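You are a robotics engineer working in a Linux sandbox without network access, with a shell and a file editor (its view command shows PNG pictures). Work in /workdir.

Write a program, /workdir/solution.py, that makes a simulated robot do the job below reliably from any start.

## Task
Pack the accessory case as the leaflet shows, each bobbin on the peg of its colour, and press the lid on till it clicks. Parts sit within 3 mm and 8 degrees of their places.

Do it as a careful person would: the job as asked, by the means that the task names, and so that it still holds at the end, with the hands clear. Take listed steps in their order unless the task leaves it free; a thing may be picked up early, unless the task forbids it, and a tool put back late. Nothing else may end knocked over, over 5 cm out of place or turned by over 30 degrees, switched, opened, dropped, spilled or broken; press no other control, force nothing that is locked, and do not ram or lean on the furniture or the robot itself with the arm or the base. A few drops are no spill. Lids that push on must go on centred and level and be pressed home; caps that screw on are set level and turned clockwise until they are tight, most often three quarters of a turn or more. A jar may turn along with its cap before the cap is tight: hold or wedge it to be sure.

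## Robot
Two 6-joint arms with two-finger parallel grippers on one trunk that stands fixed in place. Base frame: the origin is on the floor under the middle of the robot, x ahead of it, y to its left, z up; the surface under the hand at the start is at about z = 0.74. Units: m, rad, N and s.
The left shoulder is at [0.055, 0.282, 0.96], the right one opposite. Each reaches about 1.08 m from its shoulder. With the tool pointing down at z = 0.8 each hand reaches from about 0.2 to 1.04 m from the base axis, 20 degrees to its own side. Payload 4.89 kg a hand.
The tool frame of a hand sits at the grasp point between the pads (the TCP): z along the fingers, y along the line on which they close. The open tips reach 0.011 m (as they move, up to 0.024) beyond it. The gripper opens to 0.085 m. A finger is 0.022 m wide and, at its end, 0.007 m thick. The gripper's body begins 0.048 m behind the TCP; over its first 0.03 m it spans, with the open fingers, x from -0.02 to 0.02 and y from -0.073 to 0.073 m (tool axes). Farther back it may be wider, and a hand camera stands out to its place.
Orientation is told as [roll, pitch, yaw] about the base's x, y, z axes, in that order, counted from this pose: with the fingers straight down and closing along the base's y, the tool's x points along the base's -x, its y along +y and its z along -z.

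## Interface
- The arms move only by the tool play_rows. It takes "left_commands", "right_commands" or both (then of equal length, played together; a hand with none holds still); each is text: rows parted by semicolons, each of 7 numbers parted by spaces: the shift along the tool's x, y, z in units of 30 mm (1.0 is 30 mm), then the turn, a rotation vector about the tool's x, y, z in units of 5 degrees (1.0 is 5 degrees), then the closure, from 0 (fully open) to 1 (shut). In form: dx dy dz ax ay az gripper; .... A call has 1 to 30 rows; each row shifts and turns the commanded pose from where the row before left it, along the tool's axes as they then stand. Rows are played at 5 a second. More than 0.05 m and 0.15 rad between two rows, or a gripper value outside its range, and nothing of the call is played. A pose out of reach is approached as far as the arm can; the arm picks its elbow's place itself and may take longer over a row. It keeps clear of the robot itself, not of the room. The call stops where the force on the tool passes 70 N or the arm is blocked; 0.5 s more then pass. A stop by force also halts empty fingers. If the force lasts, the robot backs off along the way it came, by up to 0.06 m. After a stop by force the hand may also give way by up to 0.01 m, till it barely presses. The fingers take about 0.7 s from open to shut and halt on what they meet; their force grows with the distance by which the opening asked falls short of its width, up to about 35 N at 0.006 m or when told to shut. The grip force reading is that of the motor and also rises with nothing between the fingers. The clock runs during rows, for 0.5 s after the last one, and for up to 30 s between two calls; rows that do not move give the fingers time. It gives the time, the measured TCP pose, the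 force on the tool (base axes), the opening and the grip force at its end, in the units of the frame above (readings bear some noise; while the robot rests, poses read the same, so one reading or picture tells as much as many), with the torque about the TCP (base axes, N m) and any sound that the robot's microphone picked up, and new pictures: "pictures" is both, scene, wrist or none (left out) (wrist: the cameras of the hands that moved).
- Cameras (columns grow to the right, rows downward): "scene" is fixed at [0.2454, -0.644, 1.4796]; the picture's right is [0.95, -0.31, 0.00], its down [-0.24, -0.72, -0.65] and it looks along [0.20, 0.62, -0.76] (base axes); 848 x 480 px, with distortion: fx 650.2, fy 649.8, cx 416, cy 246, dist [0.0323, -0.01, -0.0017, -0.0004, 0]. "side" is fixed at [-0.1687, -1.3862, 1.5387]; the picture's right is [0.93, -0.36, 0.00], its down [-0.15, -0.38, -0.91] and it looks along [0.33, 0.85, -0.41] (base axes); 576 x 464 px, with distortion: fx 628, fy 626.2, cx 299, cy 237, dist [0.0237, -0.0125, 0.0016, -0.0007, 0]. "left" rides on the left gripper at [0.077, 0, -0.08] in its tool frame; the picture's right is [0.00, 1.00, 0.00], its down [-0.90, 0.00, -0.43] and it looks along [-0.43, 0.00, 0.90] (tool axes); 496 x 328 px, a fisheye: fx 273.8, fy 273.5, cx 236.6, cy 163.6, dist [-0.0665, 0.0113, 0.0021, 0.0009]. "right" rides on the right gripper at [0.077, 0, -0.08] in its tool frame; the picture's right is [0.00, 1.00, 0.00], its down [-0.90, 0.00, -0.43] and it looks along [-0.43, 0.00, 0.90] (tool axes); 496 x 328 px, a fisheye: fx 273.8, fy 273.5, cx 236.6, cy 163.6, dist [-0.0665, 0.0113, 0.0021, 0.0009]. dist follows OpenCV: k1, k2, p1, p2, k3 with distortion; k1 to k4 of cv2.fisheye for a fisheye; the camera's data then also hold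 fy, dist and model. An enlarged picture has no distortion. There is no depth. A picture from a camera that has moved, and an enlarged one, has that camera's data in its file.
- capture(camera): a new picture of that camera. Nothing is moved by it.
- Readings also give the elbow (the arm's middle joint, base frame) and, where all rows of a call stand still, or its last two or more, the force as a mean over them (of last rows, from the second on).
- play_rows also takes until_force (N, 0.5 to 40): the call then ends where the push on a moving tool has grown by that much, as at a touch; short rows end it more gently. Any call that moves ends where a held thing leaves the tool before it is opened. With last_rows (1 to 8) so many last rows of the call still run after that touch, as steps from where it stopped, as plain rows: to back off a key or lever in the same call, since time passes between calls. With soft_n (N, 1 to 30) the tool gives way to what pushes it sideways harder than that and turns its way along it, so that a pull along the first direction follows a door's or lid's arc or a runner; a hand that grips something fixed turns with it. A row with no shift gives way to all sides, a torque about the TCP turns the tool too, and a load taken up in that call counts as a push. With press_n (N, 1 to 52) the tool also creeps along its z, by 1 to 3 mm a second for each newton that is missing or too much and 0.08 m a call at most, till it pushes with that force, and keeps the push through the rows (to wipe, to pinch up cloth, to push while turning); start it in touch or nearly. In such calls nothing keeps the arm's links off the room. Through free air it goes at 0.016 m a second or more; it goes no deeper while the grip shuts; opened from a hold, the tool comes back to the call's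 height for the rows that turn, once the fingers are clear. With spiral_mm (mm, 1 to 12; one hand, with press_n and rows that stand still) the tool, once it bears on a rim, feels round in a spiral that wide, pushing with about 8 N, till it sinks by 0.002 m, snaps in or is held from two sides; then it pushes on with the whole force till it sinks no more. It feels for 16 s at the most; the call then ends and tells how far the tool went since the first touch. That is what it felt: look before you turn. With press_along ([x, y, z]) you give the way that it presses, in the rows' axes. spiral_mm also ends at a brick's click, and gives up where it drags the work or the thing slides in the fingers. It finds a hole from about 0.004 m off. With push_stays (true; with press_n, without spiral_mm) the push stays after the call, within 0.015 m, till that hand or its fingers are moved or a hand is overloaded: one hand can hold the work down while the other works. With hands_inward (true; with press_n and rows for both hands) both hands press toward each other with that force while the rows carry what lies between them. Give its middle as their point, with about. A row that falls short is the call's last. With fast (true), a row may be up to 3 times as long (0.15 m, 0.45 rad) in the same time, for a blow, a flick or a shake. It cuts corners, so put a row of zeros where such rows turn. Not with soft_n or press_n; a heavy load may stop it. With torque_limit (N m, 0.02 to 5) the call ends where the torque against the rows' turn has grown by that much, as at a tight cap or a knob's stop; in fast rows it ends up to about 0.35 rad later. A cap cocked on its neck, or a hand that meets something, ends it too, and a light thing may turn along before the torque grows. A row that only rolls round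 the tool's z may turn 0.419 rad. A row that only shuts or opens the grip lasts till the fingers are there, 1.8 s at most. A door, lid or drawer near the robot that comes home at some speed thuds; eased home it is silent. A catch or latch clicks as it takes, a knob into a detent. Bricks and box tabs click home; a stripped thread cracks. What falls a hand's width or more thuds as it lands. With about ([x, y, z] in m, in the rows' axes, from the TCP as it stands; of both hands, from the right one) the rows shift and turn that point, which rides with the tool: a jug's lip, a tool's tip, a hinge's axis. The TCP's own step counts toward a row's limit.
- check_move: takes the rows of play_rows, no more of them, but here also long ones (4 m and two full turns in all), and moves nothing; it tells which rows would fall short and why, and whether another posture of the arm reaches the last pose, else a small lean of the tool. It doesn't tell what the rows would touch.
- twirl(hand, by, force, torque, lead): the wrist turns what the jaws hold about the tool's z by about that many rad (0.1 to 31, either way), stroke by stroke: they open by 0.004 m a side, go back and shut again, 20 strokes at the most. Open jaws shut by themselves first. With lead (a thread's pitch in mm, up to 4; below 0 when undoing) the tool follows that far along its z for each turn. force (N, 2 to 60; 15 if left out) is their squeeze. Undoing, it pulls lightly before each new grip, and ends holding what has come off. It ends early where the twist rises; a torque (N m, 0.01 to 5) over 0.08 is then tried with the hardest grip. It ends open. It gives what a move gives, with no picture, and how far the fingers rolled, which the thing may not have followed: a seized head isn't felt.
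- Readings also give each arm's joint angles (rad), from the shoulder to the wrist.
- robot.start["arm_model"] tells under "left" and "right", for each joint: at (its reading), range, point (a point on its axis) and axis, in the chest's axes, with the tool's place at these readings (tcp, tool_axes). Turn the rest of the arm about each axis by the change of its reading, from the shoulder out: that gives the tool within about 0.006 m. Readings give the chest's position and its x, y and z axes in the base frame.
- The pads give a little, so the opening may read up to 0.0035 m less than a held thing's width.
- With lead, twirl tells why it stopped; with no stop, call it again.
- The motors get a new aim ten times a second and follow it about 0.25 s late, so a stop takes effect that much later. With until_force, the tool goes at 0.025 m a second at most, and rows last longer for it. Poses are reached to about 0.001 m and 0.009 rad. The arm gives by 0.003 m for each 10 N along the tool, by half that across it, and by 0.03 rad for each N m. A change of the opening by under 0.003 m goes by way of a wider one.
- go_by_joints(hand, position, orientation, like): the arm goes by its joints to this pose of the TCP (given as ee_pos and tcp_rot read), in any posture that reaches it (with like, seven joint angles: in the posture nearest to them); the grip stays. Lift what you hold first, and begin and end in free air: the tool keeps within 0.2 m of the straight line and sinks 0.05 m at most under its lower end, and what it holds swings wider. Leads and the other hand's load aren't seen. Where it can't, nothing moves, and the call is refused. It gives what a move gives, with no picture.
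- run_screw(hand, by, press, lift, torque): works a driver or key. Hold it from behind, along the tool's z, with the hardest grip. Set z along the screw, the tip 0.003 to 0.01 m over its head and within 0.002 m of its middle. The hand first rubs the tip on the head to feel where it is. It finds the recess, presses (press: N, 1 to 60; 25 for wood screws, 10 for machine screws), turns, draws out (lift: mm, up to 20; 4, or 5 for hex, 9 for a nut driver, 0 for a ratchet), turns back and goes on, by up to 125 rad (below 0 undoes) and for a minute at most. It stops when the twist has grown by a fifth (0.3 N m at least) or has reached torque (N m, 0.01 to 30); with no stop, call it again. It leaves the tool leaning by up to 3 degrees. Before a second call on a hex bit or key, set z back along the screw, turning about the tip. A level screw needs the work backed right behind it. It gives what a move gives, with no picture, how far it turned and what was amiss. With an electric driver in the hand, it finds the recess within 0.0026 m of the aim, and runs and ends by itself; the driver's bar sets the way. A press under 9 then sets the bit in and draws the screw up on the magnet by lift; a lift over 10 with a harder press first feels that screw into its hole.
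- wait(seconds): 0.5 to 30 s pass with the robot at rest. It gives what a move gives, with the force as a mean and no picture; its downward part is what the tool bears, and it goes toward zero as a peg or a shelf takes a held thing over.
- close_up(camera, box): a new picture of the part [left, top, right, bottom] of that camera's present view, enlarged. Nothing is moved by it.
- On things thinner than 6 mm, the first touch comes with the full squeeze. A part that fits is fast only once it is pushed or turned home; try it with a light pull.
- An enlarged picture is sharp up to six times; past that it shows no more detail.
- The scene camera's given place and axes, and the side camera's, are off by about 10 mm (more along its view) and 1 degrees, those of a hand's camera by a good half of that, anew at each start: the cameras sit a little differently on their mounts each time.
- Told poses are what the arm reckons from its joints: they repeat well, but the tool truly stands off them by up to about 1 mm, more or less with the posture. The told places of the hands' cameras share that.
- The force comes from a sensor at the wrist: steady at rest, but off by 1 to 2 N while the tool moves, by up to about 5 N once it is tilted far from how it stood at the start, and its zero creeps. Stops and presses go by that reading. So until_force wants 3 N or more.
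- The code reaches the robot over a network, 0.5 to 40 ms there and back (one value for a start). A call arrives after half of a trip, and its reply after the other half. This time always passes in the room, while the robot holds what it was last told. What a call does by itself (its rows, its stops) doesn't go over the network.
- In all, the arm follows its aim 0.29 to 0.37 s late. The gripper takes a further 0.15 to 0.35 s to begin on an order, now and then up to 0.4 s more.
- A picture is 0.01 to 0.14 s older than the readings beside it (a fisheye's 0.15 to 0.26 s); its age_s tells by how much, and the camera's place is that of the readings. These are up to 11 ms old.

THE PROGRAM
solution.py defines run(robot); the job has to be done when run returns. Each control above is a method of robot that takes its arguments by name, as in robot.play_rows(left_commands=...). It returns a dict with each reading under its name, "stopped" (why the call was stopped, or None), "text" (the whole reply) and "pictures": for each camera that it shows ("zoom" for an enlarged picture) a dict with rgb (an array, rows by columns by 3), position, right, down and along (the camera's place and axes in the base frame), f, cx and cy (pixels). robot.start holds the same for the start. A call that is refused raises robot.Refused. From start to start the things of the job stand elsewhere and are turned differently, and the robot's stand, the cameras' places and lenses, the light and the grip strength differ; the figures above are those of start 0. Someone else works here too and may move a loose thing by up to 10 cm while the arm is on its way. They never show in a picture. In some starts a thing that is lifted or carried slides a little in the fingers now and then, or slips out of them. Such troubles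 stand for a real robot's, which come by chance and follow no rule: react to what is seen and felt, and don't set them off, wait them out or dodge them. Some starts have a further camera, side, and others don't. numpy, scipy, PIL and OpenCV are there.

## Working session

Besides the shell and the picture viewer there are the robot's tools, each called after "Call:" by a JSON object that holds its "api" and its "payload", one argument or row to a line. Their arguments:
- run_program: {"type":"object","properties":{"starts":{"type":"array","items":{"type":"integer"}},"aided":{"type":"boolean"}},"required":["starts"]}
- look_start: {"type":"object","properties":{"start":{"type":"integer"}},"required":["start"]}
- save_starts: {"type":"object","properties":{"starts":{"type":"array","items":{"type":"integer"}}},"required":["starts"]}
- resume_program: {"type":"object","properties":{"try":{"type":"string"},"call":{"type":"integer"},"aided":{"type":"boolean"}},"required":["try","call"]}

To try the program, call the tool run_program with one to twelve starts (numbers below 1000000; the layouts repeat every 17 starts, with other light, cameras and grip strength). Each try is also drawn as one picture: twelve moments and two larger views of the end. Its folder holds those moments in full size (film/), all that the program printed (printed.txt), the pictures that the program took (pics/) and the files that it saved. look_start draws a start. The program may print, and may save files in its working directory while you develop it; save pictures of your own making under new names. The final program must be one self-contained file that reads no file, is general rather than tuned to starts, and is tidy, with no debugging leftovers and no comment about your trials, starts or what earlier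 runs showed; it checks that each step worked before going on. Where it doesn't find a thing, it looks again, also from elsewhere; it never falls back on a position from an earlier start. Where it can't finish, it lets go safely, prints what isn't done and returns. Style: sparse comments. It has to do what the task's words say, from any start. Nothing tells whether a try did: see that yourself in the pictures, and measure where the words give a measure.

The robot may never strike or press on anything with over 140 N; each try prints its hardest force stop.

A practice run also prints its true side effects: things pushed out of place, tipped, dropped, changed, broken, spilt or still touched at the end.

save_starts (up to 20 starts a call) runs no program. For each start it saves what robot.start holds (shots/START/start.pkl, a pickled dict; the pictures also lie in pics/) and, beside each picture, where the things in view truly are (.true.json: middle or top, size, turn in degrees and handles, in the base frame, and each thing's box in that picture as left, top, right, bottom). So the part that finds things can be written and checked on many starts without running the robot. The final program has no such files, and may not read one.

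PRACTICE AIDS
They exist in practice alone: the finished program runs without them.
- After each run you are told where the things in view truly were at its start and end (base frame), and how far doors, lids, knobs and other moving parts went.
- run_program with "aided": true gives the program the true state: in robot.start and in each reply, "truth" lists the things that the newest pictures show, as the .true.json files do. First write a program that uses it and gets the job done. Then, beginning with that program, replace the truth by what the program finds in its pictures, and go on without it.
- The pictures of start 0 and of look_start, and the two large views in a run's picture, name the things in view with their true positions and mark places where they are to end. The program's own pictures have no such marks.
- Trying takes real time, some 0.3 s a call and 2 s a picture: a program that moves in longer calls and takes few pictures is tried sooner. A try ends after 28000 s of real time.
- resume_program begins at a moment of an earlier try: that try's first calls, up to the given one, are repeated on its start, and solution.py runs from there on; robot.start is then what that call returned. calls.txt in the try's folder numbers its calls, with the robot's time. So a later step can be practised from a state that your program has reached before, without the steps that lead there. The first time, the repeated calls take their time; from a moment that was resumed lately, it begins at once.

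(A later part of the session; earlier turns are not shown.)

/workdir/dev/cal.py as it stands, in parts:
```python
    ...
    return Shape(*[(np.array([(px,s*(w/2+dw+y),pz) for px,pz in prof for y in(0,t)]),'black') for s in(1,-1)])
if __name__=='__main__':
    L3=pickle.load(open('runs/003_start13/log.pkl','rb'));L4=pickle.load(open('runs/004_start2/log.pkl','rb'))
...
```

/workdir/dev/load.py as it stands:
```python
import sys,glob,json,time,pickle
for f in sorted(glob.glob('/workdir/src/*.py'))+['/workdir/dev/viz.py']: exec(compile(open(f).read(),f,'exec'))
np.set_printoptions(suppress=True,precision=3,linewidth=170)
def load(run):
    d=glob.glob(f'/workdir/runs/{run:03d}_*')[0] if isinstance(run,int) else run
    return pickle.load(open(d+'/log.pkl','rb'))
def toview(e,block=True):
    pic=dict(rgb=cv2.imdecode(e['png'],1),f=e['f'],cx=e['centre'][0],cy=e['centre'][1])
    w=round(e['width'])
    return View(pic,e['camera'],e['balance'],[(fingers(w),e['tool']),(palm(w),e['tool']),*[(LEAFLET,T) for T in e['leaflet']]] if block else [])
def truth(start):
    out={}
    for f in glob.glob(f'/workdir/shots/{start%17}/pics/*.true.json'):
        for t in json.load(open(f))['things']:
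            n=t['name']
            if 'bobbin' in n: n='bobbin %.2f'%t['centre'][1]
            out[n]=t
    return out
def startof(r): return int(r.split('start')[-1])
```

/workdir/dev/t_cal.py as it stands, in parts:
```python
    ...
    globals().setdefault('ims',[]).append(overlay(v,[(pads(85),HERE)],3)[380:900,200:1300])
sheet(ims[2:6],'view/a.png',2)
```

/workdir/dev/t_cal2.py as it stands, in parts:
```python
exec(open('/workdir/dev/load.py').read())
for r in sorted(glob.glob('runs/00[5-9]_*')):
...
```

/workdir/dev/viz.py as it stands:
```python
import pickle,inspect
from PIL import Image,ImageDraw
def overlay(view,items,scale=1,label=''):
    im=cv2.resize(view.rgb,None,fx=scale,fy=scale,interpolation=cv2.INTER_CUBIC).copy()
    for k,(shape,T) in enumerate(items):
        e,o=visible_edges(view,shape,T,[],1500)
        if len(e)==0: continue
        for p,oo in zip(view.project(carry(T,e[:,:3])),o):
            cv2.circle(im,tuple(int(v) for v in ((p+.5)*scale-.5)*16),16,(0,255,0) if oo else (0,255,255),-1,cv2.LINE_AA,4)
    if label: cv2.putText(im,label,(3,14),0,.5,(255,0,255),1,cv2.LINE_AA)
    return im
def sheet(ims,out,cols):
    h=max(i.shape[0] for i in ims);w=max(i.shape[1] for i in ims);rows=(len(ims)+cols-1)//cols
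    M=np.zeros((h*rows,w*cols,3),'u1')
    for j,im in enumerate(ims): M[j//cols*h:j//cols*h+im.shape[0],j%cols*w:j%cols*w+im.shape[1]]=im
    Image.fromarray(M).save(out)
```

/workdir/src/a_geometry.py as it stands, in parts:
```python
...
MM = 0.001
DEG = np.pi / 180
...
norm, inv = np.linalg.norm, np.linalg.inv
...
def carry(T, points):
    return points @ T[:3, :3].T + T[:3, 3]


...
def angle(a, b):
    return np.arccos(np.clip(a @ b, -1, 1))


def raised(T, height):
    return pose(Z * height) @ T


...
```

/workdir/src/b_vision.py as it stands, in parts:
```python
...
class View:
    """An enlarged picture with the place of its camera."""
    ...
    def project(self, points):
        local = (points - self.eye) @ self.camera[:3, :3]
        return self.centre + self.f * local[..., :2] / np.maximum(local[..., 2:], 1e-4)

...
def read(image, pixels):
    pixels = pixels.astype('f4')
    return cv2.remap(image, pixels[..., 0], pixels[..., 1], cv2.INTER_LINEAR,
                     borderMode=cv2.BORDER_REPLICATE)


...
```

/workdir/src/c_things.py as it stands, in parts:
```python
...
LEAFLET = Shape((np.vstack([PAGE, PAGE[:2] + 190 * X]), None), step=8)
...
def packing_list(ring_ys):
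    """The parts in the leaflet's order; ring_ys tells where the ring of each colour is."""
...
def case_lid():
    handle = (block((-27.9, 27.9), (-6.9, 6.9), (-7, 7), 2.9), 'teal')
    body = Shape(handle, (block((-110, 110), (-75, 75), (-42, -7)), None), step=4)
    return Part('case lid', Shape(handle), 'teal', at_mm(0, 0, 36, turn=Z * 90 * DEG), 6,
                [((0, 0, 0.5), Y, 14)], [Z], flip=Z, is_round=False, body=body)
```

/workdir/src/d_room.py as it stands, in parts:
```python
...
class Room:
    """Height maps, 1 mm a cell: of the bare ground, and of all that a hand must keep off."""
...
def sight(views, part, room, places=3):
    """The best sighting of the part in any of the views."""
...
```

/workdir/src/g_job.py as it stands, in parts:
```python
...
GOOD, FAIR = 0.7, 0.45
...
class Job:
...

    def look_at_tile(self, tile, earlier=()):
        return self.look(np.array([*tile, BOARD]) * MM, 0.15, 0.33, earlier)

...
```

Call:
{"api": "run_program", "payload": {
  "starts": [17,19,20,23,24,25,26,27,28,29,32,33]
}}

```text
start 17: the program ran to its end; ended at 60 s after 45 calls; force stops 0; side effects: none; picture: runs/007_start17/film.png
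truly, at the start (base frame, m): plastic bobbin middle [0.34, 0.045, 0.767], turned -90.0 degrees; plastic bobbin middle [0.34, -0.015, 0.767], turned -90.0 degrees; plastic bobbin middle [0.34, 0.105, 0.767], turned -90.0 degrees; spool stopper middle [0.257, -0.079, 0.748], turned -125.0 degrees; copper thimble middle [0.331, -0.099, 0.763], turned -48.0 degrees; tape measure middle [0.286, 0.292, 0.761], turned 95.0 degrees; oil dropper middle [0.566, 0.341, 0.776], turned 41.0 degrees; needle tube middle [0.53, 0.255, 0.765], turned 150.0 degrees; buttonhole slide middle [0.463, 0.362, 0.748], turned 47.0 degrees; cleaning brush middle [0.259, 0.199, 0.754], turned -61.0 degrees; case lid middle [0.365, -0.268, 0.775], turned -15.0 degrees; accessory leaflet middle [0.709, 0.04, 0.873], turned -85.0 degrees; accessory case middle [0.47, 0.005, 0.767], turned -90.0 degrees; accessory board middle [0.425, 0.005, 0.753], turned -90.0 degrees
truly, at the end (base frame, m): plastic bobbin middle [0.34, 0.045, 0.767], turned -90.0 degrees; plastic bobbin middle [0.34, -0.015, 0.767], turned -90.0 degrees; plastic bobbin middle [0.34, 0.105, 0.767], turned -90.0 degrees; spool stopper middle [0.257, -0.079, 0.748], turned -125.0 degrees; copper thimble middle [0.331, -0.099, 0.763], turned -48.0 degrees; tape measure middle [0.286, 0.292, 0.761], turned 95.0 degrees; oil dropper middle [0.566, 0.341, 0.776], turned 41.0 degrees; needle tube middle [0.53, 0.255, 0.765], turned 150.0 degrees; buttonhole slide middle [0.463, 0.362, 0.748], turned 47.0 degrees; cleaning brush middle [0.259, 0.199, 0.754], turned -61.0 degrees; case lid middle [0.365, -0.268, 0.775], turned -15.0 degrees; accessory case middle [0.47, 0.005, 0.767], turned -90.0 degrees; accessory board middle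 [0.425, 0.005, 0.753], turned -90.0 degrees; accessory leaflet middle [0.709, 0.04, 0.873], turned -85.0 degrees
t 52.9 case [469.71   4.1  768.73] [-0.28  0.73  0.08] mount [  6.19   0.45 -11.7  -14.25   3.89  -2.61]
leaflet [709.33  39.43 740.58] -85.20837202157138
0.24 [ 0.45 -0.26 -0.22  0.19  0.17 -0.2 ]
0.17 [ 0.85 -0.14 -0.2   0.15  0.24 -0.1 ]

start 19: the program ran to its end; ended at 60 s after 45 calls; force stops 0; side effects: none; picture: runs/007_start19/film.png
truly, at the start (base frame, m): plastic bobbin middle [0.49, 0.095, 0.767], turned -90.0 degrees; plastic bobbin middle [0.49, 0.035, 0.767], turned -90.0 degrees; plastic bobbin middle [0.49, 0.155, 0.767], turned -90.0 degrees; spool stopper middle [0.436, -0.095, 0.761], turned 77.0 degrees; copper thimble middle [0.772, 0.061, 0.748], turned -94.0 degrees; tape measure middle [0.623, 0.344, 0.761], turned 136.0 degrees; oil dropper middle [0.59, 0.404, 0.776], turned 172.0 degrees; needle tube middle [0.68, 0.305, 0.765], turned 166.0 degrees; buttonhole slide middle [0.408, 0.11, 0.748], turned -95.0 degrees; cleaning brush middle [0.679, 0.215, 0.76], turned 143.0 degrees; case lid middle [0.59, -0.167, 0.777], turned 0.0 degrees; accessory case middle [0.62, 0.055, 0.767], turned -90.0 degrees; accessory board middle [0.575, 0.055, 0.753], turned -90.0 degrees; accessory leaflet middle [0.871, -0.022, 0.873], turned -96.0 degrees
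truly, at the end (base frame, m): plastic bobbin middle [0.49, 0.095, 0.767], turned -90.0 degrees; plastic bobbin middle [0.49, 0.035, 0.767], turned -90.0 degrees; plastic bobbin middle [0.49, 0.155, 0.767], turned -90.0 degrees; spool stopper middle [0.436, -0.095, 0.761], turned 77.0 degrees; copper thimble middle [0.772, 0.061, 0.748], turned -94.0 degrees; tape measure middle [0.623, 0.344, 0.761], turned 136.0 degrees; oil dropper middle [0.59, 0.404, 0.776], turned 172.0 degrees; needle tube middle [0.68, 0.305, 0.765], turned 166.0 degrees; buttonhole slide middle [0.408, 0.11, 0.748], turned -95.0 degrees; cleaning brush middle [0.679, 0.215, 0.76], turned 143.0 degrees; case lid middle [0.59, -0.167, 0.777], turned 0.0 degrees; accessory case middle [0.62, 0.055, 0.767], turned -90.0 degrees; accessory board middle [0.575, 0.055, 0.753], turned -90.0 degrees; accessory leaflet middle [0.871, -0.022, 0.873], turned -96.0 degrees
t 53.3 case [621.09  56.01 765.72] [-0.25  0.58 -1.46] mount [  3.64   0.01 -13.08   8.91  12.62  -3.72]
leaflet [874.16 -21.61 737.63] -96.01304829247752
0.24 [ 0.5  -0.16  0.1   0.04  0.14  0.33]
0.17 [ 0.74 -0.5   0.11  0.09  0.24  0.39]

start 20: the program ran to its end; ended at 60 s after 45 calls; force stops 0; side effects: none; picture: runs/007_start20/film.png
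truly, at the start (base frame, m): plastic bobbin middle [0.34, 0.045, 0.767], turned -90.0 degrees; plastic bobbin middle [0.34, -0.015, 0.767], turned -90.0 degrees; plastic bobbin middle [0.34, 0.105, 0.767], turned -90.0 degrees; spool stopper middle [0.297, -0.11, 0.761], turned -86.0 degrees; copper thimble middle [0.25, 0.068, 0.75], turned -90.0 degrees; tape measure middle [0.306, 0.262, 0.761], turned -64.0 degrees; oil dropper middle [0.614, 0.27, 0.776], turned -98.0 degrees; needle tube middle [0.53, 0.255, 0.765], turned 146.0 degrees; buttonhole slide middle [0.342, 0.358, 0.748], turned 91.0 degrees; cleaning brush middle [0.371, -0.055, 0.76], turned 92.0 degrees; case lid middle [0.424, -0.292, 0.777], turned -149.0 degrees; accessory case middle [0.47, 0.005, 0.767], turned -90.0 degrees; accessory leaflet middle [0.742, 0.054, 0.873], turned -91.0 degrees; accessory board middle [0.425, 0.005, 0.753], turned -90.0 degrees
truly, at the end (base frame, m): plastic bobbin middle [0.34, 0.045, 0.767], turned -90.0 degrees; plastic bobbin middle [0.34, -0.015, 0.767], turned -90.0 degrees; plastic bobbin middle [0.34, 0.105, 0.767], turned -90.0 degrees; spool stopper middle [0.297, -0.11, 0.761], turned -86.0 degrees; copper thimble middle [0.25, 0.068, 0.75], turned -90.0 degrees; tape measure middle [0.306, 0.262, 0.761], turned -64.0 degrees; oil dropper middle [0.614, 0.27, 0.776], turned -98.0 degrees; needle tube middle [0.53, 0.255, 0.765], turned 146.0 degrees; buttonhole slide middle [0.342, 0.358, 0.748], turned 91.0 degrees; cleaning brush middle [0.371, -0.055, 0.76], turned 92.0 degrees; case lid middle [0.424, -0.292, 0.777], turned -149.0 degrees; accessory case middle [0.47, 0.005, 0.767], turned -90.0 degrees; accessory board middle [0.425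, 0.005, 0.753], turned -90.0 degrees; accessory leaflet middle [0.742, 0.054, 0.873], turned -91.0 degrees
t 52.7 case [470.7    4.6  768.24] [ 0.21  0.59 -1.7 ] mount [ 5.67  7.34  2.55 -6.1   3.83  0.19]
leaflet [743.99  52.93 740.14] -90.7823019267216
0.24 [-0.25 -0.23 -0.17  0.22  0.06  0.08]
0.17 [-0.38 -0.37 -0.21  0.45  0.16  0.22]

start 23: the program ran to its end; ended at 60 s after 45 calls; force stops 0; side effects: none; picture: runs/007_start23/film.png
truly, at the start (base frame, m): plastic bobbin middle [0.54, 0.095, 0.767], turned -90.0 degrees; plastic bobbin middle [0.54, 0.035, 0.767], turned -90.0 degrees; plastic bobbin middle [0.54, 0.155, 0.767], turned -90.0 degrees; spool stopper middle [0.595, 0.2, 0.761], turned -124.0 degrees; copper thimble middle [0.722, 0.205, 0.763], turned -121.0 degrees; tape measure middle [0.459, 0.261, 0.756], turned 13.0 degrees; oil dropper middle [0.653, 0.205, 0.789], turned -76.0 degrees; needle tube middle [0.73, 0.305, 0.765], turned 154.0 degrees; buttonhole slide middle [0.463, 0.151, 0.758], turned -49.0 degrees; cleaning brush middle [0.641, 0.393, 0.747], turned 27.0 degrees; case lid middle [0.634, -0.231, 0.777], turned 52.0 degrees; accessory case middle [0.67, 0.055, 0.767], turned -90.0 degrees; accessory board middle [0.625, 0.055, 0.753], turned -90.0 degrees
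truly, at the end (base frame, m): plastic bobbin middle [0.54, 0.095, 0.767], turned -90.0 degrees; plastic bobbin middle [0.54, 0.035, 0.767], turned -90.0 degrees; plastic bobbin middle [0.54, 0.155, 0.767], turned -90.0 degrees; spool stopper middle [0.595, 0.2, 0.761], turned -124.0 degrees; copper thimble middle [0.722, 0.205, 0.763], turned -121.0 degrees; tape measure middle [0.459, 0.261, 0.756], turned 13.0 degrees; oil dropper middle [0.653, 0.205, 0.789], turned -76.0 degrees; needle tube middle [0.73, 0.305, 0.765], turned 154.0 degrees; buttonhole slide middle [0.463, 0.151, 0.758], turned -49.0 degrees; cleaning brush middle [0.641, 0.393, 0.747], turned 27.0 degrees; case lid middle [0.634, -0.231, 0.777], turned 52.0 degrees; accessory case middle [0.67, 0.055, 0.767], turned -90.0 degrees; accessory board middle [0.625, 0.055, 0.753], turned -90.0 degrees; accessory leaflet middle [0.943, 0.059, 0.873], turned -74.0 degrees
t 52.8 case [669.38  55.5  768.13] [-0.3   0.54 -1.89] mount [ 4.38 -1.82 -1.01 -0.88  5.15 -3.51]
leaflet [943.72  59.51 740.01] -74.60161831332711
0.24 [ 0.61 -0.07  0.13  0.18  0.18  0.02]
0.17 [ 0.4   0.17 -0.33  0.13  0.21  0.2 ]

start 24: the program ran to its end; ended at 60 s after 45 calls; force stops 0; side effects: none; picture: runs/007_start24/film.png
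truly, at the start (base frame, m): plastic bobbin middle [0.39, -0.055, 0.767], turned -90.0 degrees; plastic bobbin middle [0.39, -0.115, 0.767], turned -90.0 degrees; plastic bobbin middle [0.39, 0.005, 0.767], turned -90.0 degrees; spool stopper middle [0.297, -0.123, 0.748], turned -120.0 degrees; copper thimble middle [0.404, 0.178, 0.763], turned -140.0 degrees; tape measure middle [0.316, 0.055, 0.758], turned 93.0 degrees; oil dropper middle [0.478, 0.17, 0.789], turned 76.0 degrees; needle tube middle [0.58, 0.155, 0.765], turned 155.0 degrees; buttonhole slide middle [0.503, 0.125, 0.761], turned -5.0 degrees; cleaning brush middle [0.361, 0.243, 0.747], turned 36.0 degrees; case lid middle [0.464, -0.366, 0.777], turned 82.0 degrees; accessory leaflet middle [0.796, -0.091, 0.873], turned -84.0 degrees; accessory case middle [0.52, -0.095, 0.767], turned -90.0 degrees; accessory board middle [0.475, -0.095, 0.753], turned -90.0 degrees
truly, at the end (base frame, m): plastic bobbin middle [0.39, -0.055, 0.767], turned -90.0 degrees; plastic bobbin middle [0.39, -0.115, 0.767], turned -90.0 degrees; plastic bobbin middle [0.39, 0.005, 0.767], turned -90.0 degrees; spool stopper middle [0.297, -0.123, 0.748], turned -120.0 degrees; copper thimble middle [0.404, 0.178, 0.763], turned -140.0 degrees; tape measure middle [0.316, 0.055, 0.758], turned 93.0 degrees; oil dropper middle [0.478, 0.17, 0.789], turned 76.0 degrees; needle tube middle [0.58, 0.155, 0.765], turned 155.0 degrees; buttonhole slide middle [0.503, 0.125, 0.761], turned -5.0 degrees; cleaning brush middle [0.361, 0.243, 0.747], turned 36.0 degrees; case lid middle [0.464, -0.366, 0.777], turned 82.0 degrees; accessory case middle [0.52, -0.095, 0.767], turned -90.0 degrees; accessory board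 middle [0.475, -0.095, 0.753], turned -90.0 degrees; accessory leaflet middle [0.796, -0.091, 0.873], turned -84.0 degrees
t 52.7 case [520.9  -93.9  767.91] [ 0.09  0.66 -0.23] mount [ 0.24  3.45 -4.91  6.94  0.73  2.66]
leaflet [798.39 -91.58 739.74] -83.873732814573
0.24 [ 0.19 -0.22 -0.11  0.37  0.14  0.22]
0.17 [-0.03 -0.24 -0.17  0.45  0.18  0.14]

start 25: the program ran to its end; ended at 60 s after 45 calls; force stops 0; side effects: none; picture: runs/007_start25/film.png
truly, at the start (base frame, m): plastic bobbin middle [0.39, 0.045, 0.767], turned -90.0 degrees; plastic bobbin middle [0.39, -0.015, 0.767], turned -90.0 degrees; plastic bobbin middle [0.39, 0.105, 0.767], turned -90.0 degrees; spool stopper middle [0.346, -0.063, 0.761], turned 177.0 degrees; copper thimble middle [0.367, 0.357, 0.75], turned 66.0 degrees; tape measure middle [0.5, 0.268, 0.761], turned 110.0 degrees; oil dropper middle [0.613, 0.348, 0.776], turned -165.0 degrees; needle tube middle [0.58, 0.255, 0.765], turned 149.0 degrees; buttonhole slide middle [0.312, 0.021, 0.757], turned 115.0 degrees; cleaning brush middle [0.504, 0.164, 0.76], turned 55.0 degrees; case lid middle [0.442, -0.252, 0.777], turned 147.0 degrees; accessory leaflet middle [0.775, -0.041, 0.873], turned -80.0 degrees; accessory case middle [0.52, 0.005, 0.767], turned -90.0 degrees; accessory board middle [0.475, 0.005, 0.753], turned -90.0 degrees
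truly, at the end (base frame, m): plastic bobbin middle [0.39, 0.045, 0.767], turned -90.0 degrees; plastic bobbin middle [0.39, -0.015, 0.767], turned -90.0 degrees; plastic bobbin middle [0.39, 0.105, 0.767], turned -90.0 degrees; spool stopper middle [0.346, -0.063, 0.761], turned 177.0 degrees; copper thimble middle [0.367, 0.357, 0.75], turned 66.0 degrees; tape measure middle [0.5, 0.268, 0.761], turned 110.0 degrees; oil dropper middle [0.613, 0.348, 0.776], turned -165.0 degrees; needle tube middle [0.58, 0.255, 0.765], turned 149.0 degrees; buttonhole slide middle [0.312, 0.021, 0.757], turned 115.0 degrees; cleaning brush middle [0.504, 0.164, 0.76], turned 55.0 degrees; case lid middle [0.442, -0.252, 0.777], turned 147.0 degrees; accessory case middle [0.52, 0.005, 0.767], turned -90.0 degrees; accessory board middle [0.475, 0.005, 0.753], turned -90.0 degrees; accessory leaflet middle [0.775, -0.041, 0.873], turned -80.0 degrees
t 52.9 case [521.58   5.07 767.94] [-0.35  0.23  2.09] mount [ 2.29 -6.01 15.51  1.84  0.94  5.19]
leaflet [777.78 -40.51 739.94] -80.28675542780886
0.24 [ 0.1  -0.24 -0.44  0.18  0.08  0.02]
0.17 [ 0.19 -0.32 -0.12  0.17  0.1   0.09]

start 26: the program ran to its end; ended at 61 s after 45 calls; force stops 0; side effects: none; picture: runs/007_start26/film.png
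truly, at the start (base frame, m): plastic bobbin middle [0.44, 0.145, 0.767], turned -90.0 degrees; plastic bobbin middle [0.44, 0.085, 0.767], turned -90.0 degrees; plastic bobbin middle [0.44, 0.205, 0.767], turned -90.0 degrees; spool stopper middle [0.4, 0.04, 0.761], turned -90.0 degrees; copper thimble middle [0.384, -0.05, 0.763], turned -88.0 degrees; tape measure middle [0.363, 0.348, 0.757], turned 88.0 degrees; oil dropper middle [0.715, 0.405, 0.776], turned -112.0 degrees; needle tube middle [0.63, 0.355, 0.765], turned 150.0 degrees; buttonhole slide middle [0.381, 0.157, 0.761], turned -177.0 degrees; cleaning brush middle [0.578, 0.381, 0.76], turned 108.0 degrees; case lid middle [0.522, -0.213, 0.776], turned -177.0 degrees; accessory case middle [0.57, 0.105, 0.767], turned -90.0 degrees; accessory board middle [0.525, 0.105, 0.753], turned -90.0 degrees; accessory leaflet middle [0.839, 0.118, 0.873], turned -101.0 degrees
truly, at the end (base frame, m): plastic bobbin middle [0.44, 0.145, 0.767], turned -90.0 degrees; plastic bobbin middle [0.44, 0.085, 0.767], turned -90.0 degrees; plastic bobbin middle [0.44, 0.205, 0.767], turned -90.0 degrees; spool stopper middle [0.4, 0.04, 0.761], turned -90.0 degrees; copper thimble middle [0.384, -0.05, 0.763], turned -88.0 degrees; tape measure middle [0.363, 0.348, 0.757], turned 88.0 degrees; oil dropper middle [0.715, 0.405, 0.776], turned -112.0 degrees; needle tube middle [0.63, 0.355, 0.765], turned 150.0 degrees; buttonhole slide middle [0.381, 0.157, 0.761], turned -177.0 degrees; cleaning brush middle [0.578, 0.381, 0.76], turned 108.0 degrees; case lid middle [0.522, -0.213, 0.776], turned -177.0 degrees; accessory case middle [0.57, 0.105, 0.767], turned -90.0 degrees; accessory board middle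 [0.525, 0.105, 0.753], turned -90.0 degrees; accessory leaflet middle [0.839, 0.118, 0.873], turned -101.0 degrees
t 53.6 case [569.09 104.71 767.26] [-0.03  0.5  -6.53] mount [ 2.9  -8.85 -4.55 -5.86 -1.58  0.4 ]
leaflet [839.1  116.22 739.17] -101.72632212695443
0.24 [ 0.1   0.14 -0.18  0.23  0.06  0.21]
0.17 [0.13 0.13 0.02 0.2  0.18 0.2 ]

start 27: the program ran to its end; ended at 60 s after 45 calls; force stops 0; side effects: none; picture: runs/007_start27/film.png
truly, at the start (base frame, m): plastic bobbin middle [0.39, 0.145, 0.767], turned -90.0 degrees; plastic bobbin middle [0.39, 0.085, 0.767], turned -90.0 degrees; plastic bobbin middle [0.39, 0.205, 0.767], turned -90.0 degrees; spool stopper middle [0.317, 0.059, 0.757], turned 176.0 degrees; copper thimble middle [0.361, -0.002, 0.763], turned -167.0 degrees; tape measure middle [0.314, 0.12, 0.757], turned 176.0 degrees; oil dropper middle [0.325, 0.439, 0.776], turned -33.0 degrees; needle tube middle [0.58, 0.355, 0.765], turned 156.0 degrees; buttonhole slide middle [0.352, 0.279, 0.761], turned -127.0 degrees; cleaning brush middle [0.526, 0.363, 0.76], turned -109.0 degrees; case lid middle [0.494, -0.214, 0.776], turned -176.0 degrees; accessory case middle [0.52, 0.105, 0.767], turned -90.0 degrees; accessory board middle [0.475, 0.105, 0.753], turned -90.0 degrees; accessory leaflet middle [0.772, 0.149, 0.873], turned -96.0 degrees
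truly, at the end (base frame, m): plastic bobbin middle [0.39, 0.145, 0.767], turned -90.0 degrees; plastic bobbin middle [0.39, 0.085, 0.767], turned -90.0 degrees; plastic bobbin middle [0.39, 0.205, 0.767], turned -90.0 degrees; spool stopper middle [0.317, 0.059, 0.757], turned 176.0 degrees; copper thimble middle [0.361, -0.002, 0.763], turned -167.0 degrees; tape measure middle [0.314, 0.12, 0.757], turned 176.0 degrees; oil dropper middle [0.325, 0.439, 0.776], turned -33.0 degrees; needle tube middle [0.58, 0.355, 0.765], turned 156.0 degrees; buttonhole slide middle [0.352, 0.279, 0.761], turned -127.0 degrees; cleaning brush middle [0.526, 0.363, 0.76], turned -109.0 degrees; case lid middle [0.494, -0.214, 0.776], turned -176.0 degrees; accessory case middle [0.52, 0.105, 0.767], turned -90.0 degrees; accessory board middle [0.475, 0.105, 0.753], turned -90.0 degrees; accessory leaflet middle [0.772, 0.149, 0.873], turned -96.0 degrees
t 53.5 case [519.28 106.08 768.3 ] [0.02 0.45 1.68] mount [-10.42   0.58   5.61   2.02   3.21   1.95]
leaflet [772.44 149.91 740.22] -95.79600974029546
0.24 [ 0.37 -0.03 -0.39  0.34  0.1   0.32]
0.17 [ 0.43 -0.29 -0.18  0.29  0.16  0.29]

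start 28: the program ran to its end; ended at 60 s after 45 calls; force stops 0; side effects: none; picture: runs/007_start28/film.png
truly, at the start (base frame, m): plastic bobbin middle [0.39, 0.045, 0.767], turned -90.0 degrees; plastic bobbin middle [0.39, -0.015, 0.767], turned -90.0 degrees; plastic bobbin middle [0.39, 0.105, 0.767], turned -90.0 degrees; spool stopper middle [0.303, 0.151, 0.748], turned -58.0 degrees; copper thimble middle [0.35, 0.009, 0.763], turned -97.0 degrees; tape measure middle [0.497, 0.334, 0.755], turned -49.0 degrees; oil dropper middle [0.363, 0.249, 0.789], turned 174.0 degrees; needle tube middle [0.58, 0.255, 0.765], turned 127.0 degrees; buttonhole slide middle [0.423, 0.231, 0.761], turned -112.0 degrees; cleaning brush middle [0.496, 0.203, 0.76], turned -38.0 degrees; case lid middle [0.413, -0.276, 0.777], turned -37.0 degrees; accessory case middle [0.52, 0.005, 0.767], turned -90.0 degrees; accessory leaflet middle [0.752, 0.036, 0.873], turned -94.0 degrees; accessory board middle [0.475, 0.005, 0.753], turned -90.0 degrees
truly, at the end (base frame, m): plastic bobbin middle [0.39, 0.045, 0.767], turned -90.0 degrees; plastic bobbin middle [0.39, -0.015, 0.767], turned -90.0 degrees; plastic bobbin middle [0.39, 0.105, 0.767], turned -90.0 degrees; spool stopper middle [0.303, 0.151, 0.748], turned -58.0 degrees; copper thimble middle [0.35, 0.009, 0.763], turned -97.0 degrees; tape measure middle [0.497, 0.334, 0.755], turned -49.0 degrees; oil dropper middle [0.363, 0.249, 0.789], turned 174.0 degrees; needle tube middle [0.58, 0.255, 0.765], turned 127.0 degrees; buttonhole slide middle [0.423, 0.231, 0.761], turned -112.0 degrees; cleaning brush middle [0.496, 0.203, 0.76], turned -38.0 degrees; case lid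 middle [0.413, -0.276, 0.777], turned -37.0 degrees; accessory case middle [0.52, 0.005, 0.767], turned -90.0 degrees; accessory board middle [0.475, 0.005, 0.753], turned -90.0 degrees; accessory leaflet middle [0.752, 0.036, 0.873], turned -94.0 degrees
t 52.8 case [520.23   5.16 768.33] [ 0.26  0.5  -1.6 ] mount [-2.01 -1.9  -8.54 -6.71 11.8  -1.36]
leaflet [753.38  36.06 740.26] -94.14672595462531
0.24 [ 0.32 -0.14 -0.09  0.41  0.12 -0.02]
0.17 [ 0.39 -0.4  -0.19  0.49  0.13  0.01]

start 29: the program ran to its end; ended at 59 s after 45 calls; force stops 0; side effects: none; picture: runs/007_start29/film.png
truly, at the start (base frame, m): plastic bobbin middle [0.34, 0.045, 0.767], turned -90.0 degrees; plastic bobbin middle [0.34, -0.015, 0.767], turned -90.0 degrees; plastic bobbin middle [0.34, 0.105, 0.767], turned -90.0 degrees; spool stopper middle [0.247, -0.115, 0.748], turned -175.0 degrees; copper thimble middle [0.263, 0.159, 0.75], turned -175.0 degrees; tape measure middle [0.284, 0.227, 0.761], turned -158.0 degrees; oil dropper middle [0.278, 0.021, 0.789], turned 142.0 degrees; needle tube middle [0.53, 0.255, 0.765], turned 136.0 degrees; buttonhole slide middle [0.529, 0.34, 0.748], turned 29.0 degrees; cleaning brush middle [0.273, 0.085, 0.76], turned -31.0 degrees; case lid middle [0.402, -0.248, 0.777], turned -87.0 degrees; accessory leaflet middle [0.708, 0.058, 0.873], turned -93.0 degrees; accessory case middle [0.47, 0.005, 0.767], turned -90.0 degrees; accessory board middle [0.425, 0.005, 0.753], turned -90.0 degrees
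truly, at the end (base frame, m): plastic bobbin middle [0.34, 0.045, 0.767], turned -90.0 degrees; plastic bobbin middle [0.34, -0.015, 0.767], turned -90.0 degrees; plastic bobbin middle [0.34, 0.105, 0.767], turned -90.0 degrees; spool stopper middle [0.247, -0.115, 0.748], turned -175.0 degrees; copper thimble middle [0.263, 0.159, 0.75], turned -175.0 degrees; tape measure middle [0.284, 0.227, 0.761], turned -158.0 degrees; oil dropper middle [0.278, 0.021, 0.789], turned 142.0 degrees; needle tube middle [0.53, 0.255, 0.765], turned 136.0 degrees; buttonhole slide middle [0.529, 0.34, 0.748], turned 29.0 degrees; cleaning brush middle [0.273, 0.085, 0.76], turned -31.0 degrees; case lid middle [0.402, -0.248, 0.777], turned -87.0 degrees; accessory case middle [0.47, 0.005, 0.767], turned -90.0 degrees; accessory board middle [0.425, 0.005, 0.753], turned -90.0 degrees; accessory leaflet middle [0.708, 0.058, 0.873], turned -93.0 degrees
t 51.9 case [469.99   3.38 767.43] [-0.61  0.44  2.01] mount [-10.21  -1.63   4.76  -1.03  -6.74  -2.32]
leaflet [709.22  56.41 739.34] -92.69581122296633
0.24 [-0.04  0.08 -0.02  0.03  0.01 -0.16]
0.17 [-0.29  0.33 -0.14 -0.01  0.11 -0.05]

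start 32: the program ran to its end; ended at 60 s after 45 calls; force stops 0; side effects: none; picture: runs/007_start32/film.png
truly, at the start (base frame, m): plastic bobbin middle [0.54, 0.045, 0.767], turned -90.0 degrees; plastic bobbin middle [0.54, -0.015, 0.767], turned -90.0 degrees; plastic bobbin middle [0.54, 0.105, 0.767], turned -90.0 degrees; spool stopper middle [0.467, 0.017, 0.757], turned 121.0 degrees; copper thimble middle [0.687, 0.357, 0.75], turned -150.0 degrees; tape measure middle [0.467, 0.297, 0.758], turned 102.0 degrees; oil dropper middle [0.477, 0.119, 0.789], turned -120.0 degrees; needle tube middle [0.73, 0.255, 0.765], turned 155.0 degrees; buttonhole slide middle [0.551, 0.186, 0.761], turned -118.0 degrees; cleaning brush middle [0.788, -0.011, 0.746], turned -98.0 degrees; case lid middle [0.644, -0.262, 0.777], turned 176.0 degrees; accessory case middle [0.67, 0.005, 0.767], turned -90.0 degrees; accessory board middle [0.625, 0.005, 0.753], turned -90.0 degrees
truly, at the end (base frame, m): plastic bobbin middle [0.54, 0.045, 0.767], turned -90.0 degrees; plastic bobbin middle [0.54, -0.015, 0.767], turned -90.0 degrees; plastic bobbin middle [0.54, 0.105, 0.767], turned -90.0 degrees; spool stopper middle [0.467, 0.017, 0.757], turned 121.0 degrees; copper thimble middle [0.687, 0.357, 0.75], turned -150.0 degrees; tape measure middle [0.467, 0.297, 0.758], turned 102.0 degrees; oil dropper middle [0.477, 0.119, 0.789], turned -120.0 degrees; needle tube middle [0.73, 0.255, 0.765], turned 155.0 degrees; buttonhole slide middle [0.551, 0.186, 0.761], turned -118.0 degrees; cleaning brush middle [0.788, -0.011, 0.746], turned -98.0 degrees; case lid middle [0.644, -0.262, 0.777], turned 176.0 degrees; accessory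 case middle [0.67, 0.005, 0.767], turned -90.0 degrees; accessory board middle [0.625, 0.005, 0.753], turned -90.0 degrees; accessory leaflet middle [0.944, 0.045, 0.873], turned -94.0 degrees
t 53.1 case [670.41   4.37 768.05] [-0.15  0.27  0.18] mount [ -2.55  -1.97   9.52  11.56  -2.07 -13.21]
leaflet [946.45  45.13 740.02] -94.40536763763504
0.24 [ 0.38  0.04 -0.15  0.18  0.14 -0.06]
0.17 [ 0.17 -0.19 -0.01  0.21  0.15  0.11]

start 33: the program ran to its end; ended at 59 s after 45 calls; force stops 0; side effects: none; picture: runs/007_start33/film.png
truly, at the start (base frame, m): plastic bobbin middle [0.49, -0.055, 0.767], turned -90.0 degrees; plastic bobbin middle [0.49, -0.115, 0.767], turned -90.0 degrees; plastic bobbin middle [0.49, 0.005, 0.767], turned -90.0 degrees; spool stopper middle [0.457, -0.231, 0.761], turned 19.0 degrees; copper thimble middle [0.645, 0.26, 0.748], turned 168.0 degrees; tape measure middle [0.411, 0.226, 0.755], turned -53.0 degrees; oil dropper middle [0.41, 0.143, 0.776], turned 147.0 degrees; needle tube middle [0.68, 0.155, 0.765], turned 150.0 degrees; buttonhole slide middle [0.413, 0.027, 0.758], turned -6.0 degrees; cleaning brush middle [0.574, 0.206, 0.76], turned -117.0 degrees; case lid middle [0.528, -0.367, 0.775], turned 178.0 degrees; accessory case middle [0.62, -0.095, 0.767], turned -90.0 degrees; accessory board middle [0.575, -0.095, 0.753], turned -90.0 degrees; accessory leaflet middle [0.867, -0.004, 0.873], turned -91.0 degrees
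truly, at the end (base frame, m): plastic bobbin middle [0.49, -0.055, 0.767], turned -90.0 degrees; plastic bobbin middle [0.49, -0.115, 0.767], turned -90.0 degrees; plastic bobbin middle [0.49, 0.005, 0.767], turned -90.0 degrees; spool stopper middle [0.457, -0.231, 0.761], turned 19.0 degrees; copper thimble middle [0.645, 0.26, 0.748], turned 168.0 degrees; tape measure middle [0.411, 0.226, 0.755], turned -53.0 degrees; oil dropper middle [0.41, 0.143, 0.776], turned 147.0 degrees; needle tube middle [0.68, 0.155, 0.765], turned 150.0 degrees; buttonhole slide middle [0.413, 0.027, 0.758], turned -6.0 degrees; cleaning brush middle [0.574, 0.206, 0.76], turned -117.0 degrees; case lid middle [0.528, -0.367, 0.775], turned 178.0 degrees; accessory case middle [0.62, -0.095, 0.767], turned -90.0 degrees; accessory board middle [0.575, -0.095, 0.753], turned -90.0 degrees; accessory leaflet middle [0.867, -0.004, 0.873], turned -91.0 degrees
t 52.1 case [619.76 -94.88 768.52] [-0.42  0.28  0.75] mount [-5.17  9.56  2.47  4.56  5.57  0.5 ]
leaflet [868.54  -3.79 740.46] -90.94342269455588
0.24 [ 0.06  0.07 -0.45  0.14  0.04  0.37]
0.17 [ 0.01  0.04 -0.71  0.16  0.13  0.33]
```

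```bash
cd /workdir && cat > dev/t_sight.py <<'E'
exec(open('/workdir/dev/load.py').read())
RUNS=sorted(glob.glob('runs/007_*'))+['runs/005_start0','runs/006_start18','runs/006_start21','runs/006_start22']
def setup(r):
    D=load(r);L=D['log'];case,mount,bal=D['arms']['left']
    room=Room();room.leaflet=[(LEAFLET,D['leaflet'][0])]
    parts=packing_list(dict(yellow=12,blue=48,red=84));room.things=[case_lid(),*parts]
    views=[toview(e) for e in L if 'look_at_tile' in e['by']]
    if '005' in r:
        views=[View(v.picture,raised(v.camera,0),v.balance,v.blockers) for v in views]
    tr=truth(startof(r));c=np.array(tr['accessory case']['centre'])+[0,0,.001]
    T={}
    for p in room.things:
        if 'bobbin' in p.name: t=dict(centre=c+np.array([-130,dict(yellow=100,red=40,blue=-20)[p.colour],-1])*MM,tilt=0,yaw=0)
        else: t=tr[p.name]
        T[p.name]=(np.array(t['centre'])-c,t['tilt'],t['yaw'])
    return room,views,T
def judge(p,at,T):
    if at is None: return 999,999,999
    c=carry(at,p.body.middle);tilt=angle(at[:3,2],Z)/DEG
    if len(p.flips)>1 and p.flips[1][2,2]<0: tilt=min(tilt,180-tilt)
    dy=0 if p.is_round else (np.arctan2(at[1,0],at[0,0])/DEG-T[2]+90)%180-90
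    return norm(c-T[0])*1e3,tilt-T[1],dy
def one(r):
    room,views,T=setup(r);out=[];ims=[];t=time.time();ms=[]
    for p in sorted(room.things,key=lambda part:(part.colour=='white',-part.body.radius)):
        s=sight(views,p,room)
        d,dt,dy=judge(p,s.T,T[p.name]);ms.append('%.2f'%s.merit)
        if s.merit>FAIR: p.at=s.T
        if s.merit<.55 or d>3.5 or abs(dt)>8 or abs(dy)>5:
            out.append('   %s merit %.2f d %.1f tilt %.0f (true %d) yaw %.0f'%(p.name,s.merit,d,dt,T[p.name][1],dy))
            pt=T[p.name][0]+Z*(.02 if 'lid' in p.name.split() else 0);v=min(views,key=lambda v:np.abs(v.project(pt)-v.size/2).max())
            im=np.pad(overlay(v,[(p.shape,s.T)] if s.T is not None else [],2),((200,200),(200,200),(0,0)));x,y=(v.project(pt)*2+200).astype(int)
            im=im[y-110:y+110,x-110:x+110].copy();cv2.putText(im,f'{startof(r)} {p.name}',(2,12),0,.45,(255,0,255),1);ims.append(im)
    return r+' %.1fs '%(time.time()-t)+' '.join(ms)+''.join('\n'+o for o in out),ims
if __name__=='__main__':
    import multiprocessing as mp
    cv2.setNumThreads(1)
    runs=[r for r in RUNS if '005' not in r and(len(sys.argv)<2 or str(startof(r)) in sys.argv[1:])];ims=[]
    for txt,im in mp.Pool(2).imap(one,runs): print(txt);ims+=im
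    if ims: sheet(ims[:48],'view/a.png',8)
E
OMP_NUM_THREADS=1 python dev/t_sight.py
```

```text
runs/007_start17 6.9s 0.53 0.61 0.35 0.64 0.84 0.59 0.63 0.89 0.43 0.49 0.33
   case lid merit 0.53 d 6.5 tilt 7 (true 6) yaw -0
   oil dropper merit 0.35 d 3.5 tilt 12 (true 0) yaw 0
   tape measure merit 0.84 d 1.8 tilt 11 (true 0) yaw 0
   copper thimble merit 0.59 d 0.8 tilt 155 (true 0) yaw 0
   red bobbin merit 0.43 d 1.6 tilt 14 (true 0) yaw 0
   buttonhole slide merit 0.49 d 623.8 tilt 89 (true 0) yaw -74
   spool stopper merit 0.33 d 371.3 tilt 62 (true 0) yaw 0
runs/007_start19 6.8s 0.60 0.74 0.56 0.56 0.85 0.34 0.63 0.92 0.78 0.36 0.37
   case lid merit 0.60 d 272.6 tilt 25 (true 0) yaw -87
   cleaning brush merit 0.74 d 164.4 tilt 76 (true 0) yaw -9
   needle tube merit 0.56 d 14.4 tilt -0 (true 90) yaw 0
   copper thimble merit 0.34 d 184.6 tilt 67 (true 97) yaw 0
   yellow bobbin merit 0.63 d 1.1 tilt 8 (true 0) yaw 0
   buttonhole slide merit 0.36 d 288.0 tilt 151 (true 0) yaw 9
   spool stopper merit 0.37 d 335.7 tilt 62 (true 0) yaw 0
runs/007_start20 5.6s 0.31 0.87 0.38 0.67 0.75 0.67 0.88 0.93 0.79 0.35 0.35
   case lid merit 0.31 d 21.0 tilt 22 (true 0) yaw -6
   oil dropper merit 0.38 d 320.8 tilt 176 (true 0) yaw 0
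   tape measure merit 0.75 d 3.4 tilt 13 (true 0) yaw 0
   red bobbin merit 0.79 d 2.0 tilt 13 (true 0) yaw 0
   buttonhole slide merit 0.35 d 662.8 tilt 87 (true 0) yaw -20
   spool stopper merit 0.35 d 352.0 tilt 58 (true 0) yaw 0
runs/007_start23 6.6s 0.56 0.67 0.76 0.68 0.76 0.67 0.68 0.92 0.80 0.68 0.36
   case lid merit 0.56 d 346.7 tilt 24 (true 0) yaw 37
   yellow bobbin merit 0.68 d 2.5 tilt 20 (true 0) yaw 0
   buttonhole slide merit 0.68 d 1.1 tilt -8 (true 20) yaw -0
   spool stopper merit 0.36 d 455.2 tilt 56 (true 0) yaw 0
runs/007_start24 6.2s 0.68 0.87 0.52 0.66 0.79 0.62 0.66 0.91 0.84 0.68 0.76
   case lid merit 0.68 d 319.1 tilt 25 (true 0) yaw 9
   oil dropper merit 0.52 d 0.7 tilt 0 (true 0) yaw 0
runs/007_start25 6.5s 0.58 0.71 0.47 0.65 0.79 0.78 0.29 0.91 0.83 0.38 0.38
   case lid merit 0.58 d 310.9 tilt 25 (true 0) yaw -54
   oil dropper merit 0.47 d 332.4 tilt 158 (true 0) yaw 0
   copper thimble merit 0.78 d 4.1 tilt 150 (true 0) yaw 0
   yellow bobbin merit 0.29 d 339.8 tilt 0 (true 0) yaw 0
   buttonhole slide merit 0.38 d 264.4 tilt 44 (true 23) yaw 38
   spool stopper merit 0.38 d 188.1 tilt 110 (true 0) yaw 0
runs/007_start26 5.8s 0.90 0.62 0.49 0.56 0.70 0.69 0.33 0.92 0.78 0.70 0.36
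   case lid merit 0.90 d 3.0 tilt -9 (true 9) yaw 0
   oil dropper merit 0.49 d 344.5 tilt 159 (true 0) yaw 0
   needle tube merit 0.56 d 13.9 tilt -0 (true 90) yaw 0
   yellow bobbin merit 0.33 d 348.5 tilt 0 (true 0) yaw 0
   spool stopper merit 0.36 d 323.0 tilt 63 (true 0) yaw 0
runs/007_start27 6.1s 0.93 0.73 0.60 0.70 0.82 0.67 0.68 0.93 0.86 0.82 0.33
   cleaning brush merit 0.73 d 1.7 tilt 9 (true 0) yaw 1
   copper thimble merit 0.67 d 3.0 tilt 173 (true 0) yaw 0
   spool stopper merit 0.33 d 351.7 tilt 12 (true 50) yaw 0
runs/007_start28 6.4s 0.73 0.78 0.47 0.69 0.58 0.75 0.71 0.92 0.81 0.75 0.37
   case lid merit 0.73 d 2.4 tilt 10 (true 0) yaw 0
   oil dropper merit 0.47 d 4.1 tilt 14 (true 0) yaw 0
   tape measure merit 0.58 d 3.3 tilt -10 (true 20) yaw 0
   yellow bobbin merit 0.71 d 1.7 tilt 19 (true 0) yaw 0
   buttonhole slide merit 0.75 d 5.4 tilt 180 (true 0) yaw 0
   spool stopper merit 0.37 d 330.2 tilt 110 (true 0) yaw 0
runs/007_start29 6.2s 0.96 0.68 0.57 0.62 0.72 0.74 0.63 0.89 0.88 0.34 0.37
   red bobbin merit 0.88 d 0.9 tilt 9 (true 0) yaw 0
   buttonhole slide merit 0.34 d 533.5 tilt 154 (true 0) yaw 64
   spool stopper merit 0.37 d 360.5 tilt 65 (true 0) yaw 0
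runs/007_start32 5.8s 0.48 0.81 0.68 0.66 0.74 0.91 0.69 0.92 0.83 0.68 0.35
   case lid merit 0.48 d 21.1 tilt 10 (true 0) yaw 0
   yellow bobbin merit 0.69 d 1.8 tilt 17 (true 0) yaw 0
   buttonhole slide merit 0.68 d 8.6 tilt 0 (true 0) yaw 0
   spool stopper merit 0.35 d 389.1 tilt 3 (true 49) yaw 0
runs/007_start33 5.7s 0.98 0.61 0.62 0.59 0.64 0.58 0.64 0.89 0.84 0.33 0.32
   needle tube merit 0.59 d 12.8 tilt -0 (true 90) yaw 0
   yellow bobbin merit 0.64 d 2.6 tilt 20 (true 0) yaw 0
   buttonhole slide merit 0.33 d 354.8 tilt 91 (true 17) yaw -80
   spool stopper merit 0.32 d 159.0 tilt 85 (true 0) yaw 0
runs/006_start18 5.7s 0.97 0.80 0.62 0.65 0.68 0.69 0.68 0.93 0.81 0.53 0.39
   cleaning brush merit 0.80 d 4.2 tilt 9 (true 0) yaw 5
   copper thimble merit 0.69 d 2.6 tilt 164 (true 0) yaw 0
   yellow bobbin merit 0.68 d 1.9 tilt 18 (true 0) yaw 0
   buttonhole slide merit 0.53 d 4.4 tilt 180 (true 0) yaw 1
   spool stopper merit 0.39 d 275.9 tilt 170 (true 0) yaw 0
runs/006_start21 5.9s 0.80 0.62 0.55 0.53 0.70 0.69 0.71 0.91 0.81 0.46 0.33
   case lid merit 0.80 d 7.1 tilt 8 (true 0) yaw -1
   cleaning brush merit 0.62 d 8.3 tilt 12 (true 0) yaw 3
   oil dropper merit 0.55 d 0.5 tilt 1 (true 0) yaw 0
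   needle tube merit 0.53 d 12.3 tilt -12 (true 90) yaw 0
   yellow bobbin merit 0.71 d 1.8 tilt 18 (true 0) yaw 0
   buttonhole slide merit 0.46 d 90.4 tilt 65 (true 16) yaw -12
   spool stopper merit 0.33 d 124.8 tilt 172 (true 0) yaw 0
runs/006_start22 6.0s 0.59 0.76 0.46 0.66 0.88 0.78 0.20 0.91 0.86 0.59 0.50
   case lid merit 0.59 d 15.4 tilt 14 (true 0) yaw -2
   oil dropper merit 0.46 d 290.7 tilt 159 (true 0) yaw 0
   yellow bobbin merit 0.20 d 153.1 tilt 26 (true 0) yaw 0
   buttonhole slide merit 0.59 d 12.1 tilt 27 (true 0) yaw -2
   spool stopper merit 0.50 d 177.1 tilt 97 (true 0) yaw 0
```

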